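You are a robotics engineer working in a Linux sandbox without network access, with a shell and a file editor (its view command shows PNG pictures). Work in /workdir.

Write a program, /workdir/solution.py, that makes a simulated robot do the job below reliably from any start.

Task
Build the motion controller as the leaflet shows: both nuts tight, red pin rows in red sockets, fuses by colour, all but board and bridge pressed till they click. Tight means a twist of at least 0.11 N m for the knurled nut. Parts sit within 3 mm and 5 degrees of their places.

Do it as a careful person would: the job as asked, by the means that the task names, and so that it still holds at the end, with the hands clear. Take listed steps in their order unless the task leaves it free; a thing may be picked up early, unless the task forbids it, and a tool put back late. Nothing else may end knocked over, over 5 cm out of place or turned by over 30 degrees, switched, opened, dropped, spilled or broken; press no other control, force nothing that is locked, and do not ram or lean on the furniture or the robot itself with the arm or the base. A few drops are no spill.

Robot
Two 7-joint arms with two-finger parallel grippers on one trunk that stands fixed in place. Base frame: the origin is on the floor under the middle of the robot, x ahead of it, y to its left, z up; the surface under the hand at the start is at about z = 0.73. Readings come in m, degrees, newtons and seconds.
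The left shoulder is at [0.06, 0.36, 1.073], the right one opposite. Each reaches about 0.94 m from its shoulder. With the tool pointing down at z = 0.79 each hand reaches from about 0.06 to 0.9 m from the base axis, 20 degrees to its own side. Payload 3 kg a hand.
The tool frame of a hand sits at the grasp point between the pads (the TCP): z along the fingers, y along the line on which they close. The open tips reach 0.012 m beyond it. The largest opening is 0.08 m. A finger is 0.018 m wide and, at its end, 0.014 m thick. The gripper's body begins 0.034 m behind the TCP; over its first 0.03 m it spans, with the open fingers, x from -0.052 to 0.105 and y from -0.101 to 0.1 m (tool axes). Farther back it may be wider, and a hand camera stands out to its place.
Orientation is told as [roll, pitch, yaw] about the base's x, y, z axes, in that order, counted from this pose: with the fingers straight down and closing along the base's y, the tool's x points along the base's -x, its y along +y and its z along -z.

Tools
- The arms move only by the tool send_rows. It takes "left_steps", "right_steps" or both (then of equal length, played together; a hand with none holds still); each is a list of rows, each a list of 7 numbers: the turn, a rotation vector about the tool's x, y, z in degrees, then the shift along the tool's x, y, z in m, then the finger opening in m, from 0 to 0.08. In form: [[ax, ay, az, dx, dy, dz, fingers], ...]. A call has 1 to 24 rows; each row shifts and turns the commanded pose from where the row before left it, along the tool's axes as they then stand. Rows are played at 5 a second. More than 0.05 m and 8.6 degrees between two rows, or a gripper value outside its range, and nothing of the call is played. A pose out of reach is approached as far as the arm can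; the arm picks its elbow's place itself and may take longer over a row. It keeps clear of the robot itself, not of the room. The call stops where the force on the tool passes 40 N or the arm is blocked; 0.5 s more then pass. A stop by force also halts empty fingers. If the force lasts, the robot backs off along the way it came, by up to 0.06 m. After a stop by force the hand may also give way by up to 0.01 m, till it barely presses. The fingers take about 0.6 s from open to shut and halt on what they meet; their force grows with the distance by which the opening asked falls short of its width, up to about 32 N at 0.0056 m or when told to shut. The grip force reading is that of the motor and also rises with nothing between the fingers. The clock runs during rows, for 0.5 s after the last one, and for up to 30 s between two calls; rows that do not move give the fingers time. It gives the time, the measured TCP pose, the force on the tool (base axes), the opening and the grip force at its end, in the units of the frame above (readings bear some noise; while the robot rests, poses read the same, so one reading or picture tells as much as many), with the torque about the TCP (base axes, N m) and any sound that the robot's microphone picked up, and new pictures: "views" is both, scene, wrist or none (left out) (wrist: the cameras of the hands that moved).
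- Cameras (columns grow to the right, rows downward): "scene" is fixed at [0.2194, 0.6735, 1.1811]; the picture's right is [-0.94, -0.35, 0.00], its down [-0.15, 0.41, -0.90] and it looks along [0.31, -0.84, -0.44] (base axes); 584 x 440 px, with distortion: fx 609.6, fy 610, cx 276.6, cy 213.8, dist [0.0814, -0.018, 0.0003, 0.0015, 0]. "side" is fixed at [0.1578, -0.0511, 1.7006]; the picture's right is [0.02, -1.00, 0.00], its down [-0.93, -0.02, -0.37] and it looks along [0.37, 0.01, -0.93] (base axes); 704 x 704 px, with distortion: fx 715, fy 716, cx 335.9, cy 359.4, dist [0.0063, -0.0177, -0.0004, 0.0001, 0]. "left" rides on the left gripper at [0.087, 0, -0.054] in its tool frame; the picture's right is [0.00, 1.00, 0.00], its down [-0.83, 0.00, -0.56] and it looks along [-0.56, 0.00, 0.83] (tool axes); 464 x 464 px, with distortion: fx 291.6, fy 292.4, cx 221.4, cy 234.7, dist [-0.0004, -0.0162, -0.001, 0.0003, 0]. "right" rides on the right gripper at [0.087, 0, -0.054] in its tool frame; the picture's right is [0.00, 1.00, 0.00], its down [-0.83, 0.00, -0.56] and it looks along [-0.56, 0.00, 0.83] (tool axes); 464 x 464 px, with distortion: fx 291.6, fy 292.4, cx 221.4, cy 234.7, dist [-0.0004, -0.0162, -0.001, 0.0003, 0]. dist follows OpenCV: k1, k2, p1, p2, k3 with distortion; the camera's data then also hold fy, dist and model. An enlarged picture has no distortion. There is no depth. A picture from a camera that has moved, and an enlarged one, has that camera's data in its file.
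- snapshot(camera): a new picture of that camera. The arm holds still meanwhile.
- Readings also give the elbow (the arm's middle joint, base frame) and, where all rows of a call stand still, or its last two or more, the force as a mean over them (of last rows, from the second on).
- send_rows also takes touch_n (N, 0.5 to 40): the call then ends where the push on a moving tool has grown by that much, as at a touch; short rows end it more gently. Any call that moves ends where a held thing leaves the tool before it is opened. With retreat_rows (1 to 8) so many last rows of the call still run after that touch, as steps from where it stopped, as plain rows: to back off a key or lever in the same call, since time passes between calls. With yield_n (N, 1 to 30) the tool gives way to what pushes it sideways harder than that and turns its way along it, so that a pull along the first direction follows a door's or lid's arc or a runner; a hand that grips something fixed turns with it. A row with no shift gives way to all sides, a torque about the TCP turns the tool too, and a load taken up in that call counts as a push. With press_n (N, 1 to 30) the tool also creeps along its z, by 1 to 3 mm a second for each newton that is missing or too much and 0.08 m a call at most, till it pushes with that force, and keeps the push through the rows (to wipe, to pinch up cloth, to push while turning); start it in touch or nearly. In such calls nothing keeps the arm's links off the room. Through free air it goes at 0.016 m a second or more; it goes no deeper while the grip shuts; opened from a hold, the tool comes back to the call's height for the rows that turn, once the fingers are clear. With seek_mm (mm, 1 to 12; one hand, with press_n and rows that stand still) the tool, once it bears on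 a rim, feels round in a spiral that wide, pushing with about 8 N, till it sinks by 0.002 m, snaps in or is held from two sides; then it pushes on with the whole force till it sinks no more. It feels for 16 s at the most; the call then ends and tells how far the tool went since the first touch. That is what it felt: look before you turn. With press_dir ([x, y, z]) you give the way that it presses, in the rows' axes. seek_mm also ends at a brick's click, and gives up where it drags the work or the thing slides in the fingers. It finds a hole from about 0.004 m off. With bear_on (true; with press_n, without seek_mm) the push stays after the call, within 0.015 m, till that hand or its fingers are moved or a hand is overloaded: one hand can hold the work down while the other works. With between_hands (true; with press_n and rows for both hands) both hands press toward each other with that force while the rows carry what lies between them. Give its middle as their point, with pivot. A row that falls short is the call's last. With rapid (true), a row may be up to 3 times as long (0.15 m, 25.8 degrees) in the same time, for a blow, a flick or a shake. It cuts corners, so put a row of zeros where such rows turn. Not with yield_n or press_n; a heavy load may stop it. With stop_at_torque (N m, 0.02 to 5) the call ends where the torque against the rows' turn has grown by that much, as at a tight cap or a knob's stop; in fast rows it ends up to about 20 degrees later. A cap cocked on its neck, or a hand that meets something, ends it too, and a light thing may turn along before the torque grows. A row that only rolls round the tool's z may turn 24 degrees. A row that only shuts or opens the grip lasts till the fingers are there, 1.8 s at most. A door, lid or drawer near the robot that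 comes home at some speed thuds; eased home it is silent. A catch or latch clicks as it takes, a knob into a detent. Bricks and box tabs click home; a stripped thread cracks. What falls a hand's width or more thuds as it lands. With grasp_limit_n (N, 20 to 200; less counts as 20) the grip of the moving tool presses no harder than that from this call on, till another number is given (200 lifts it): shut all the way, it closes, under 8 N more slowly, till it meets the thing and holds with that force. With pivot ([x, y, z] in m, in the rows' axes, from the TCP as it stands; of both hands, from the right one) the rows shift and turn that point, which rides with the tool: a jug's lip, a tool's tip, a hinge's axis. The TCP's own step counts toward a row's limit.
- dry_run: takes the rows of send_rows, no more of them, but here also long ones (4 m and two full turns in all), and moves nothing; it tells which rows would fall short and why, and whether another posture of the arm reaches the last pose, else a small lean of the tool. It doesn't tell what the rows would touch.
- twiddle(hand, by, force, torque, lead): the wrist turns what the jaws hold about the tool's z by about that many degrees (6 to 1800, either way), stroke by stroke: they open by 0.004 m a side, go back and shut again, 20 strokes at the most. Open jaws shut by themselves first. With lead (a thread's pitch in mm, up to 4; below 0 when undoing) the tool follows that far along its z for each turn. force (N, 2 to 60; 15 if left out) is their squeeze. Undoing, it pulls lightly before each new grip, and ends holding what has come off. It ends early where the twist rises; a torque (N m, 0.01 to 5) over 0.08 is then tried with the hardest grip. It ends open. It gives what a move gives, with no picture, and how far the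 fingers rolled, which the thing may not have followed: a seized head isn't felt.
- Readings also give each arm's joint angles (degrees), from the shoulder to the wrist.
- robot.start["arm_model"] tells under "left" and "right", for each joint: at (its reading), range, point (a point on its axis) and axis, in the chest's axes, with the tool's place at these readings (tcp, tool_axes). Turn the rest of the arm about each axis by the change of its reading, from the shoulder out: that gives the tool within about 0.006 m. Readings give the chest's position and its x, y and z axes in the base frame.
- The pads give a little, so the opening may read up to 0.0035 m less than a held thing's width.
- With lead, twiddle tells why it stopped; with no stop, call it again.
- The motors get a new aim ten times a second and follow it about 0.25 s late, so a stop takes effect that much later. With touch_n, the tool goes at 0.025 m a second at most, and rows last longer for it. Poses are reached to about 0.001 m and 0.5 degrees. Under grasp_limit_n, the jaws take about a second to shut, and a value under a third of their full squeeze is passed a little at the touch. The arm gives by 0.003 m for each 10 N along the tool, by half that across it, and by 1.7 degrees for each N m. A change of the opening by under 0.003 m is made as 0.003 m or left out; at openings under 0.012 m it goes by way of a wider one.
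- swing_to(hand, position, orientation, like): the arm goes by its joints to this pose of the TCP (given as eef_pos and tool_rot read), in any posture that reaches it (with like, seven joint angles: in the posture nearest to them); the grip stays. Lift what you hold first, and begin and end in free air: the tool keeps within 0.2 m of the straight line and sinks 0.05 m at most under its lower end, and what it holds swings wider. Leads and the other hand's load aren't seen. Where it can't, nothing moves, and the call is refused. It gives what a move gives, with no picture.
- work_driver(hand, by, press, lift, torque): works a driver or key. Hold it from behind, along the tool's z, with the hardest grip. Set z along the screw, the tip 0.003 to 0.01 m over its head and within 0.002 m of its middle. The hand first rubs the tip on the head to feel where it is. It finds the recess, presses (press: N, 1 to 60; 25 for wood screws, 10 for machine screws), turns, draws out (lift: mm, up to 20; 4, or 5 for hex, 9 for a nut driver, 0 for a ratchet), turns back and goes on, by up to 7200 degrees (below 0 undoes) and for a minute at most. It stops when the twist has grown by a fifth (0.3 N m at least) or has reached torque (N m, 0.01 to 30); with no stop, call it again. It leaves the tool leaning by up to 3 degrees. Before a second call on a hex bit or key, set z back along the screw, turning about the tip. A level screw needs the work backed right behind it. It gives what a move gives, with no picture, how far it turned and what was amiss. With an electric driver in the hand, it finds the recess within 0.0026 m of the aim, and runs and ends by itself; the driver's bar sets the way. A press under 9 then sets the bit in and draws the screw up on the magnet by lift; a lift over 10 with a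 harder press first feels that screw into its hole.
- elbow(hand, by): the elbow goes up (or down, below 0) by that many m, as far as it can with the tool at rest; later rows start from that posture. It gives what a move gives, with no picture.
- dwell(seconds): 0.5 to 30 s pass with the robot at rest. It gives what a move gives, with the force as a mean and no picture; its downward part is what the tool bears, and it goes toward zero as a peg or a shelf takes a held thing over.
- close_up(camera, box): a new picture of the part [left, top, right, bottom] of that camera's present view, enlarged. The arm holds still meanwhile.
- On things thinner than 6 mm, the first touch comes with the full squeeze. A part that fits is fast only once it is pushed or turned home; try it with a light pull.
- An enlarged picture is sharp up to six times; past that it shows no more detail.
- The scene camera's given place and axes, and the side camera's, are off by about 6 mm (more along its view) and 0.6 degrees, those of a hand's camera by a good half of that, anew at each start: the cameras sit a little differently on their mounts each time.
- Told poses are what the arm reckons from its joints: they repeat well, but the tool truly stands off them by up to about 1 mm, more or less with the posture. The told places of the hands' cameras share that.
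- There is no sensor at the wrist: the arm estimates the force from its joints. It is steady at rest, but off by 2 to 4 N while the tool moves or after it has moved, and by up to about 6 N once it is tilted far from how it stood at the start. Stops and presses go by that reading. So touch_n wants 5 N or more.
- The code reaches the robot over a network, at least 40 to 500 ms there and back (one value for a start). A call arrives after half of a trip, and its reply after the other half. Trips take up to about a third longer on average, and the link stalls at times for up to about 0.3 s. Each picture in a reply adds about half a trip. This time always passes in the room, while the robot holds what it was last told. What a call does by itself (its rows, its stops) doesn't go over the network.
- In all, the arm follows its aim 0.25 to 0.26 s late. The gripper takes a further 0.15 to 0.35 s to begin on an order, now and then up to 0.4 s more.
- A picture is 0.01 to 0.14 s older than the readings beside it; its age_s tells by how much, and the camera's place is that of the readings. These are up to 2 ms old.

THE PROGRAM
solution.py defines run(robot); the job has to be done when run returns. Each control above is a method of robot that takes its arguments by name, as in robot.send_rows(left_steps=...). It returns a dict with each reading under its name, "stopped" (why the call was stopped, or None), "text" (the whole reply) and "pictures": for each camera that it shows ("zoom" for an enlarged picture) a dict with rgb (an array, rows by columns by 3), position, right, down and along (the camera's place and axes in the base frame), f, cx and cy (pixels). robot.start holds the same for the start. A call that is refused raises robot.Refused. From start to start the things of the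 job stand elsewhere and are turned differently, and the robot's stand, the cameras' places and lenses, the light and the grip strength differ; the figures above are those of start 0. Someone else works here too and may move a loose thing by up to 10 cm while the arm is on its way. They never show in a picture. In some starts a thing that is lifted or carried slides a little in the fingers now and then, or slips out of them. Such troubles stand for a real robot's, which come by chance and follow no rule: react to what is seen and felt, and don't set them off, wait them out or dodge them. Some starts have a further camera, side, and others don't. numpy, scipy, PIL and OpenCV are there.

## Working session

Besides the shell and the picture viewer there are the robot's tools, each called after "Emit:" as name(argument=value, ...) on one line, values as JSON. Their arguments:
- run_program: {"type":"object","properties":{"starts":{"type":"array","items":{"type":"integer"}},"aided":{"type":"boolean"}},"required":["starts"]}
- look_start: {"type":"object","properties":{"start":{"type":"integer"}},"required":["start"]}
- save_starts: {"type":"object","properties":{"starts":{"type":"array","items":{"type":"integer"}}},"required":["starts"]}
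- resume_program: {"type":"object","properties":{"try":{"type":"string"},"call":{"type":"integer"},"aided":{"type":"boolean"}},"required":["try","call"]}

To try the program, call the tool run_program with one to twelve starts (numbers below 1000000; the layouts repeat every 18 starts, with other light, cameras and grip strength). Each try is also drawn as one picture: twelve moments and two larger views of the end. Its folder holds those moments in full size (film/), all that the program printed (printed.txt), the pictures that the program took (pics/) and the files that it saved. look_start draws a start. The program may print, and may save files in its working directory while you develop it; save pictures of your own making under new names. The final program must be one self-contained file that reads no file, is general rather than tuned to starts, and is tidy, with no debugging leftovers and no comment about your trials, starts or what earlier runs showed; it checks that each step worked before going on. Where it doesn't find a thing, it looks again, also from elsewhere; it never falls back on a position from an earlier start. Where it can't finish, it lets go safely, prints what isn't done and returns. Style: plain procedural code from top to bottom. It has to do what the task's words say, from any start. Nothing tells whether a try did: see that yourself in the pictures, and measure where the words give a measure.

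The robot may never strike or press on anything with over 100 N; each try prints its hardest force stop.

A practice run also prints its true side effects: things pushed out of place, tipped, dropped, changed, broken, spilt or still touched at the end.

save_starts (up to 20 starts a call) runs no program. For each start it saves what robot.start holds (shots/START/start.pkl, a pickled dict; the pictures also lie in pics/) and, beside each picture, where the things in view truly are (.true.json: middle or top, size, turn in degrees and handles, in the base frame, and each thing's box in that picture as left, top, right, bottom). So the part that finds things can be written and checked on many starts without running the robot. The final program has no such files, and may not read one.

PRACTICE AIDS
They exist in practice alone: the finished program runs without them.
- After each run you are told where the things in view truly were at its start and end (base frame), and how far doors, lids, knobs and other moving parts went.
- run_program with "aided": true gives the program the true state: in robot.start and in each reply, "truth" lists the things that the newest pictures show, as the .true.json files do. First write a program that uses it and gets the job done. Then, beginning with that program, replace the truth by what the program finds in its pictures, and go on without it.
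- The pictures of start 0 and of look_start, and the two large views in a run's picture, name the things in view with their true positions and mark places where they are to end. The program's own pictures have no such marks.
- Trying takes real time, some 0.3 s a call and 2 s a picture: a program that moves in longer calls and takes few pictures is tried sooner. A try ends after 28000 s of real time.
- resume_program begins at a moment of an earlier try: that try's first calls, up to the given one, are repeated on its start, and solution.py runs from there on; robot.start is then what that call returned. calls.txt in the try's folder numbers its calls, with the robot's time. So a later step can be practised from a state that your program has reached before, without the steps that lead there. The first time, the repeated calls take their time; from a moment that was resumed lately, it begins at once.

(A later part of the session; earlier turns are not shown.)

Emit:
run_program(starts=[35,20,30,52])

```text
start 35: the program ran to its end; ended at 1737 s after 1022 calls; force stops 0; side effects: none; picture: runs/049_start35/film.png
truly, at the start (base frame, m): power supply middle [0.507, -0.124, 0.755], turned -94.0 degrees; control board middle [0.546, 0.127, 0.742], turned -111.0 degrees; fan bridge middle [0.389, -0.109, 0.736], turned -89.0 degrees; stepper driver middle [0.425, 0.042, 0.737], turned -17.0 degrees; stepper driver middle [0.389, 0.136, 0.737], turned -22.0 degrees; stepper driver middle [0.331, -0.08, 0.737], turned 146.0 degrees; stepper driver middle [0.434, 0.195, 0.737], turned 172.0 degrees; stepper driver middle [0.323, -0.022, 0.737], turned -44.0 degrees; stepper driver middle [0.309, -0.267, 0.737], turned -80.0 degrees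; radio module middle [0.486, -0.274, 0.738], turned 168.0 degrees; ten amp fuse middle [0.533, -0.324, 0.733], turned 4.0 degrees; fifteen amp fuse middle [0.577, -0.272, 0.733], turned -79.0 degrees; twenty amp fuse middle [0.614, -0.371, 0.745], turned -86.0 degrees; terminal block middle [0.606, -0.095, 0.736], turned 40.0 degrees; terminal block middle [0.403, -0.391, 0.736], turned 17.0 degrees; terminal block middle [0.344, -0.424, 0.736], turned -68.0 degrees
truly, at the end (base frame, m): power supply middle [0.507, -0.127, 0.755], turned -94.0 degrees; control board middle [0.51, -0.128, 0.782], turned -94.0 degrees; fan bridge middle [0.54, -0.129, 0.819], turned -94.0 degrees; stepper driver middle [0.537, -0.19, 0.787], turned -94.0 degrees; stepper driver middle [0.541, -0.142, 0.787], turned -94.0 degrees; stepper driver middle [0.539, -0.166, 0.787], turned -94.0 degrees; stepper driver middle [0.542, -0.118, 0.787], turned -94.0 degrees; stepper driver middle [0.545, -0.07, 0.787], turned -94.0 degrees; stepper driver middle [0.544, -0.094, 0.787], turned -94.0 degrees; radio module middle [0.471, -0.169, 0.783], turned -94.0 degrees; ten amp fuse middle [0.51, -0.077, 0.785], turned -94.0 degrees; fifteen amp fuse middle [0.508, -0.101, 0.785], turned 86.0 degrees; twenty amp fuse middle [0.504, -0.157, 0.785], turned 86.0 degrees; terminal block middle [0.472, -0.123, 0.785], turned -94.0 degrees; terminal block middle [0.475, -0.069, 0.785], turned -94.0 degrees; terminal block middle [0.474, -0.096, 0.785], turned -94.0 degrees
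#424 That did not work: the right arm was stopped on its way: stopped (right hand): the held thing left the tool; t
#571 That did not work: the right arm was stopped on its way: stopped (right hand): the held thing left the tool; t
#888 That did not work: the post has left the hand.
#1020 The motion controller is built.

start 20: the program ran to its end; ended at 4898 s after 2101 calls; force stops 0; side effects: none; picture: runs/049_start20/film.png
truly, at the start (base frame, m): power supply middle [0.521, -0.086, 0.755], turned -179.0 degrees; control board middle [0.588, 0.11, 0.742], turned 80.0 degrees; fan bridge middle [0.366, -0.169, 0.736], turned -92.0 degrees; stepper driver middle [0.382, 0.178, 0.737], turned -35.0 degrees; stepper driver middle [0.377, 0.083, 0.737], turned -102.0 degrees; stepper driver middle [0.459, 0.125, 0.737], turned 115.0 degrees; stepper driver middle [0.427, 0.052, 0.737], turned 175.0 degrees; stepper driver middle [0.342, -0.031, 0.737], turned -41.0 degrees; stepper driver middle [0.37, 0.238, 0.737], turned -39.0 degrees; radio module middle [0.511, -0.483, 0.738], turned -34.0 degrees; ten amp fuse middle [0.552, -0.457, 0.733], turned 136.0 degrees; fifteen amp fuse middle [0.549, -0.3, 0.733], turned -86.0 degrees; twenty amp fuse middle [0.655, -0.322, 0.733], turned -11.0 degrees; terminal block middle [0.649, -0.237, 0.736], turned 92.0 degrees; terminal block middle [0.448, -0.471, 0.736], turned -34.0 degrees; terminal block middle [0.466, -0.368, 0.736], turned -9.0 degrees
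truly, at the end (base frame, m): power supply middle [0.521, -0.086, 0.755], turned -178.0 degrees; control board middle [0.521, -0.089, 0.782], turned -178.0 degrees; fan bridge middle [0.366, -0.169, 0.736], turned -92.0 degrees; stepper driver middle [0.51, -0.12, 0.787], turned -178.0 degrees; stepper driver middle [0.462, -0.121, 0.787], turned -178.0 degrees; stepper driver middle [0.486, -0.121, 0.787], turned -178.0 degrees; stepper driver middle [0.558, -0.118, 0.787], turned -178.0 degrees; stepper driver middle [0.534, -0.119, 0.787], turned -178.0 degrees; stepper driver middle [0.582, -0.118, 0.787], turned -178.0 degrees; radio module middle [0.472, 0.06, 0.738], turned -44.0 degrees; ten amp fuse middle [0.571, -0.083, 0.785], turned 1.0 degrees; fifteen amp fuse middle [0.547, -0.084, 0.785], turned 1.0 degrees; twenty amp fuse middle [0.491, -0.085, 0.785], turned -178.0 degrees; terminal block middle [0.522, -0.049, 0.785], turned -178.0 degrees; terminal block middle [0.576, -0.048, 0.785], turned -178.0 degrees; terminal block middle [0.549, -0.049, 0.785], turned -178.0 degrees
#563 That did not work: the left arm was stopped on its way: stopped (left hand): the held thing left the tool; the
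#783 That did not work: the radio has left the hand.
#878 That did not work: the radio can't be found.
#969 That did not work: the radio can't be found.
#1061 That did not work: the radio can't be found.
#1149 That did not work: the radio can't be found.
#1237 That did not work: the radio can't be found.
#1328 That did not work: the radio can't be found.
#1416 That did not work: the radio can't be found.
#1508 That did not work: the radio can't be found.
#1738 That did not work: the radio could not be taken.
#1918 That did not work: the radio could not be taken.
#2098 That did not work: the radio could not be taken.
#2098 Stopped: the radio could not be taken.

start 30: the program ran to its end; ended at 1558 s after 874 calls; force stops 0; side effects: none; picture: runs/049_start30/film.png
truly, at the start (base frame, m): power supply middle [0.459, -0.14, 0.755], turned -87.0 degrees; control board middle [0.486, 0.093, 0.742], turned -79.0 degrees; fan bridge middle [0.322, -0.148, 0.736], turned -88.0 degrees; stepper driver middle [0.346, 0.258, 0.737], turned -159.0 degrees; stepper driver middle [0.338, 0.164, 0.737], turned -81.0 degrees; stepper driver middle [0.259, -0.197, 0.737], turned -154.0 degrees; stepper driver middle [0.273, 0.175, 0.737], turned -178.0 degrees; stepper driver middle [0.373, 0.017, 0.737], turned -60.0 degrees; stepper driver middle [0.362, 0.08, 0.737], turned -166.0 degrees; radio module middle [0.274, -0.481, 0.738], turned -33.0 degrees; ten amp fuse middle [0.465, -0.468, 0.733], turned 13.0 degrees; fifteen amp fuse middle [0.514, -0.31, 0.745], turned -95.0 degrees; twenty amp fuse middle [0.557, -0.272, 0.733], turned 28.0 degrees; terminal block middle [0.563, -0.168, 0.736], turned 153.0 degrees; terminal block middle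 [0.341, -0.373, 0.736], turned 50.0 degrees; terminal block middle [0.578, -0.411, 0.736], turned 135.0 degrees
truly, at the end (base frame, m): power supply middle [0.458, -0.141, 0.755], turned -88.0 degrees; control board middle [0.461, -0.141, 0.782], turned -88.0 degrees; fan bridge middle [0.491, -0.14, 0.819], turned 92.0 degrees; stepper driver middle [0.489, -0.079, 0.787], turned -87.0 degrees; stepper driver middle [0.492, -0.151, 0.787], turned -88.0 degrees; stepper driver middle [0.493, -0.175, 0.787], turned -87.0 degrees; stepper driver middle [0.494, -0.199, 0.787], turned -88.0 degrees; stepper driver middle [0.491, -0.127, 0.787], turned -88.0 degrees; stepper driver middle [0.49, -0.103, 0.787], turned -88.0 degrees; radio module middle [0.426, -0.186, 0.784], turned -88.0 degrees; ten amp fuse middle [0.455, -0.091, 0.785], turned 93.0 degrees; fifteen amp fuse middle [0.456, -0.115, 0.785], turned -88.0 degrees; twenty amp fuse middle [0.458, -0.171, 0.785], turned 92.0 degrees; terminal block middle [0.422, -0.14, 0.785], turned -88.0 degrees; terminal block middle [0.421, -0.113, 0.785], turned -88.0 degrees; terminal block middle [0.42, -0.086, 0.785], turned -88.0 degrees
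#871 The motion controller is built.

start 52: the program ran to its end; ended at 1654 s after 873 calls; force stops 0; side effects: none; picture: runs/049_start52/film.png
truly, at the start (base frame, m): power supply middle [0.588, -0.18, 0.755], turned -89.0 degrees; control board middle [0.645, 0.055, 0.742], turned -90.0 degrees; fan bridge middle [0.475, -0.202, 0.736], turned -85.0 degrees; stepper driver middle [0.451, 0.044, 0.737], turned 87.0 degrees; stepper driver middle [0.41, -0.258, 0.737], turned -86.0 degrees; stepper driver middle [0.508, 0.14, 0.737], turned -50.0 degrees; stepper driver middle [0.687, -0.089, 0.737], turned 151.0 degrees; stepper driver middle [0.5, 0.08, 0.737], turned -25.0 degrees; stepper driver middle [0.494, -0.029, 0.737], turned -2.0 degrees; radio module middle [0.49, -0.349, 0.738], turned -114.0 degrees; ten amp fuse middle [0.726, -0.497, 0.733], turned 116.0 degrees; fifteen amp fuse middle [0.753, -0.299, 0.733], turned -97.0 degrees; twenty amp fuse middle [0.641, -0.441, 0.733], turned 106.0 degrees; terminal block middle [0.753, -0.118, 0.736], turned 61.0 degrees; terminal block middle [0.685, -0.16, 0.736], turned -126.0 degrees; terminal block middle [0.491, -0.395, 0.736], turned 12.0 degrees
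truly, at the end (base frame, m): power supply middle [0.586, -0.181, 0.755], turned -89.0 degrees; control board middle [0.59, -0.181, 0.782], turned -89.0 degrees; fan bridge middle [0.62, -0.18, 0.819], turned -89.0 degrees; stepper driver middle [0.621, -0.193, 0.787], turned -89.0 degrees; stepper driver middle [0.62, -0.145, 0.787], turned -89.0 degrees; stepper driver middle [0.62, -0.169, 0.787], turned -88.0 degrees; stepper driver middle [0.619, -0.121, 0.787], turned -89.0 degrees; stepper driver middle [0.622, -0.241, 0.787], turned -89.0 degrees; stepper driver middle [0.622, -0.217, 0.787], turned -89.0 degrees; radio module middle [0.554, -0.226, 0.783], turned -88.0 degrees; ten amp fuse middle [0.585, -0.132, 0.785], turned 92.0 degrees; fifteen amp fuse middle [0.585, -0.155, 0.785], turned 92.0 degrees; twenty amp fuse middle [0.586, -0.211, 0.785], turned 91.0 degrees; terminal block middle [0.55, -0.153, 0.785], turned -89.0 degrees; terminal block middle [0.551, -0.18, 0.785], turned -89.0 degrees; terminal block middle [0.549, -0.126, 0.785], turned -89.0 degrees
#678 That did not work: the fingers missed the block.
#871 The motion controller is built.
```

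```bash
cd /workdir; export OMP_NUM_THREADS=1; awk '{n=$1; gsub("#","",n)} n+0>=745 && n+0<=880' runs/049_start20/trace.txt | grep -v -E "find_controller|shut gap" | awk '/measure_anew (left|right)/{ if($NF>m)m=$NF; f=1; next} {if(f){print "     anew best",m; f=0;m=0}; print}' | cut -c1-135; echo ...; awk '{n=$1; gsub("#","",n)} n+0>=1505 && n+0<=1640' runs/049_start20/trace.txt | grep -v -E "find_controller|shut gap" | awk '/measure_anew (left|right)/{ if($NF>m)m=$NF; f=1; next} {if(f){print "     anew best",m; f=0;m=0}; print}' | cut -c1-135
```

```text
  #746 measure_held left [ 0.1 -0.5 -0.   0.1  0.1 -0.5] 0.88
  #746 measure_held left [ 0.1 -0.6  0.1  0.1  0.  -0.6] 0.93
#746 t=1427 cpu=220 pass_over left
  #748 measure_held left [-0.  -0.   0.1  0.4 -0.1 -0.4] 0.97
  #748 measure_held left [-0.  -0.1  0.2  0.5 -0.2 -0.4] 0.97
  #751 pass_over right [ 0.   1.4 -0.  -0.5 -0.5  0. ] 0.91
  #753 pass_over right [ 0.  -0.   0.   0.1 -0.  -0. ] 0.88
  #755 closed gap 12.2 grip 37.5
  #759 measure_held right [-0.2 -0.   0.  -0.2  0.1 -0.1] 0.83
  #759 measure_held right [-0.3 -0.  -0.  -0.2  0.1 -0.1] 0.81
#759 t=1448 cpu=220 enter 14 block right
  #761 measure_held right [0.  0.  0.  0.  0.1 0.1] 0.93
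  #761 measure_held right [0.  0.  0.  0.  0.1 0.1] 0.92
  #762 measure_controller right [ 0.2 -1.3  0.4 -0.  -0.1  0.4] 0.79
  #764 measure_held right [ 0.1 -0.   0.  -0.   0.   0.1] 0.90
  #764 measure_held right [ 0.1 -0.   0.1 -0.   0.   0.1] 0.90
  #766 measure_controller right [-0.1 -0.2  0.1 -0.2  0.  -0. ] 0.73
  #768 send_rows STOPPED: stopped in row 7 (right hand): the force on the tool changed by as much as was asked
  #768 height 1.8 off [0.1 0. ] F [-0.1  0.2  0.4] gap 12.2
  #769 height 1.6 off [-0.   0.4] F [-0.2 -0.3  8.3] gap 12.2
  #770 height 1.5 off [-0.   0.4] F [-0.4 -1.1 14.2] gap 12.2
  #771 {'heard': 'snap'}
#773 t=1472 cpu=223 relocate radio at [0.5094, -0.482, 0.736] up 1.00
#773 t=1472 cpu=225 pick radio at [0.5094, -0.482, 0.736] up 1.00 right cost 1.4 w 23.4
  #778 measure_loose right [ 0.7 -0.1  0.2  0.1 -0.2 -2.1] 0.54
  #780 measure_loose right [ 0.1  0.5  0.7 -0.2  0.  -0.1] 0.64
  #782 closed gap 22.6 grip 37.6
  #783 send_rows STOPPED: stopped in row 6 (right hand): the held thing left the tool
#783 TROUBLE in pick: the radio has left the hand
#783 TROUBLE in relocate: the radio has left the hand
#784 t=1490 cpu=226 find_again radio at [0.5104, -0.4818, 0.736] up 1.00
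#795 t=1500 cpu=230 measure_anew radio at [0.5104, -0.4818, 0.736] up 1.00
     anew best 
#828 t=1543 cpu=268 measure_anew radio at [0.5104, -0.4818, 0.736] up 1.00
     anew best 0.22
#833 t=1582 cpu=283 measure_anew radio at [0.5104, -0.4818, 0.736] up 1.00
     anew best 0.24
#867 t=1639 cpu=311 measure_anew radio at [0.5104, -0.4818, 0.736] up 1.00
     anew best 0.23
#872 t=1674 cpu=326 measure_anew radio at [0.5104, -0.4818, 0.736] up 1.00
     anew best 0.03
#878 TROUBLE in find_again: the radio can't be found
#878 t=1700 cpu=331 find_again radio at [0.5104, -0.4818, 0.736] up 1.00
...
     anew best 0.04
#1508 TROUBLE in find_again: the radio can't be found
#1508 t=3263 cpu=1128 find_again radio at [0.5104, -0.4818, 0.736] up 1.00
#1518 t=3280 cpu=1131 measure_anew radio at [0.5104, -0.4818, 0.736] up 1.00
     anew best 0
#1551 t=3324 cpu=1168 measure_anew radio at [0.5104, -0.4818, 0.736] up 1.00
     anew best 0.71
#1556 t=3360 cpu=1173 relocate radio at [0.5598, -0.4052, 0.7406] up -1.00
#1556 t=3360 cpu=1196 pick radio at [0.5598, -0.4052, 0.7406] up -1.00 right cost 1.5 w 23.4
  #1559 measure_loose right [-0.1 -0.4 -0.3 -0.2  0.1 -0.1] 0.80
  #1561 measure_loose right [ 0.   0.2 -0.3 -0.1  0.1  0. ] 0.74
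  #1563 closed gap 22.6 grip 37.0
  #1565 measure_held right [ 0.  -0.2 -0.3 -0.1  0.1  0.2] 0.72
  #1565 measure_held right [ 0.  -0.2 -0.2 -0.2  0.1  0.2] 0.73
#1565 t=3399 cpu=1197 put_down [0.396, 0.062, 0.738]
  #1568 measure_held right [-0.  -0.1  0.   0.1 -0.  -0. ] 0.75
  #1568 measure_held right [-0.  -0.1  0.   0.2 -0.1 -0. ] 0.74
  #1570 send_rows STOPPED: stopped in row 9 (right hand): the force on the tool changed by as much as was asked
#1573 t=3417 cpu=1197 measure_anew radio at [0.3956, 0.0616, 0.7376] up 0.00
     anew best 0.69
#1578 t=3425 cpu=1215 relocate radio at [0.3977, 0.0606, 0.7382] up -0.12
#1578 t=3425 cpu=1226 pick radio at [0.3977, 0.0606, 0.7382] up -0.12 right cost 0.8 w 23.4
  #1581 measure_loose right [-1.4 -0.  -1.2  0.   0.2  0. ] 0.80
  #1583 measure_loose right [-0.1  0.8  0.4  0.   0.3 -0.3] 0.47
  #1585 closed gap 22.6 grip 37.0
  #1587 measure_held right [ 0.1  0.2 -0.2 -0.2  0.3  0.2] 0.26
  #1587 measure_held right [ 0.1 -0.  -0.6  0.2  0.2  0.2] 0.36
#1588 t=3468 cpu=1227 put_down [0.394, 0.06, 0.736]
  #1591 measure_held right [-0.  -0.1 -0.1  0.2  0.   0. ] 0.61
  #1591 measure_held right [-0.  -0.1 -0.3  0.3  0.1 -0.1] 0.60
  #1593 send_rows STOPPED: stopped in row 9 (right hand): the force on the tool changed by as much as was asked
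#1596 t=3483 cpu=1227 measure_anew radio at [0.394, 0.06, 0.736] up 1.00
     anew best 0.69
#1601 t=3491 cpu=1244 relocate radio at [0.3867, 0.0507, 0.7382] up -0.12
#1601 t=3491 cpu=1254 pick radio at [0.3867, 0.0507, 0.7382] up -0.12 right cost 0.8 w 23.4
  #1604 measure_loose right [-1.2  0.1 -0.9  0.3  0.2  0.1] 0.73
  #1606 measure_loose right [0.1 0.6 0.1 0.3 0.  0.1] 0.58
  #1608 closed gap 22.6 grip 37.7
  #1610 measure_held right [ 0.1  0.1 -0.3 -0.2 -0.3 -0.1] 0.30
  #1610 measure_held right [ 0.1 -0.1 -0.6  0.1 -0.2 -0.2] 0.39
#1611 t=3534 cpu=1255 put_down [0.394, 0.06, 0.736]
  #1614 measure_held right [-0.  -0.1 -0.1 -0.2  0.  -0. ] 0.70
  #1614 measure_held right [-0.  -0.3 -0.3 -0.4  0.1 -0. ] 0.71
  #1616 send_rows STOPPED: stopped in row 9 (right hand): the force on the tool changed by as much as was asked
#1619 t=3550 cpu=1256 measure_anew radio at [0.394, 0.06, 0.736] up 1.00
     anew best 0.63
#1624 t=3558 cpu=1273 relocate radio at [0.3924, 0.0569, 0.7382] up -0.12
#1624 t=3558 cpu=1283 pick radio at [0.3924, 0.0569, 0.7382] up -0.12 left cost 2.1 w 23.4
  #1627 measure_loose left [ 0.  -0.1 -0.4  0.3 -0.3  0.1] 0.83
  #1629 measure_loose left [-0.1 -0.3 -0.2  0.1 -0.   0. ] 0.43
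  #1631 closed gap 22.6 grip 37.0
  #1633 measure_held left [-0.2  0.5  0.   0.4 -0.2  0.2] 0.41
  #1633 measure_held left [-0.1  0.6  0.2  0.8 -0.2  0.2] 0.40
#1634 t=3598 cpu=1284 put_down [0.474, 0.06, 0.736]
  #1637 measure_held left [-0.   0.1  0.1  0.1 -0.1  0.1] 0.68
  #1637 measure_held left [ 0.   0.1  0.1 -0.1 -0.1  0.1] 0.69
  #1639 send_rows STOPPED: stopped in row 9 (left hand): the force on the tool changed by as much as was asked
```

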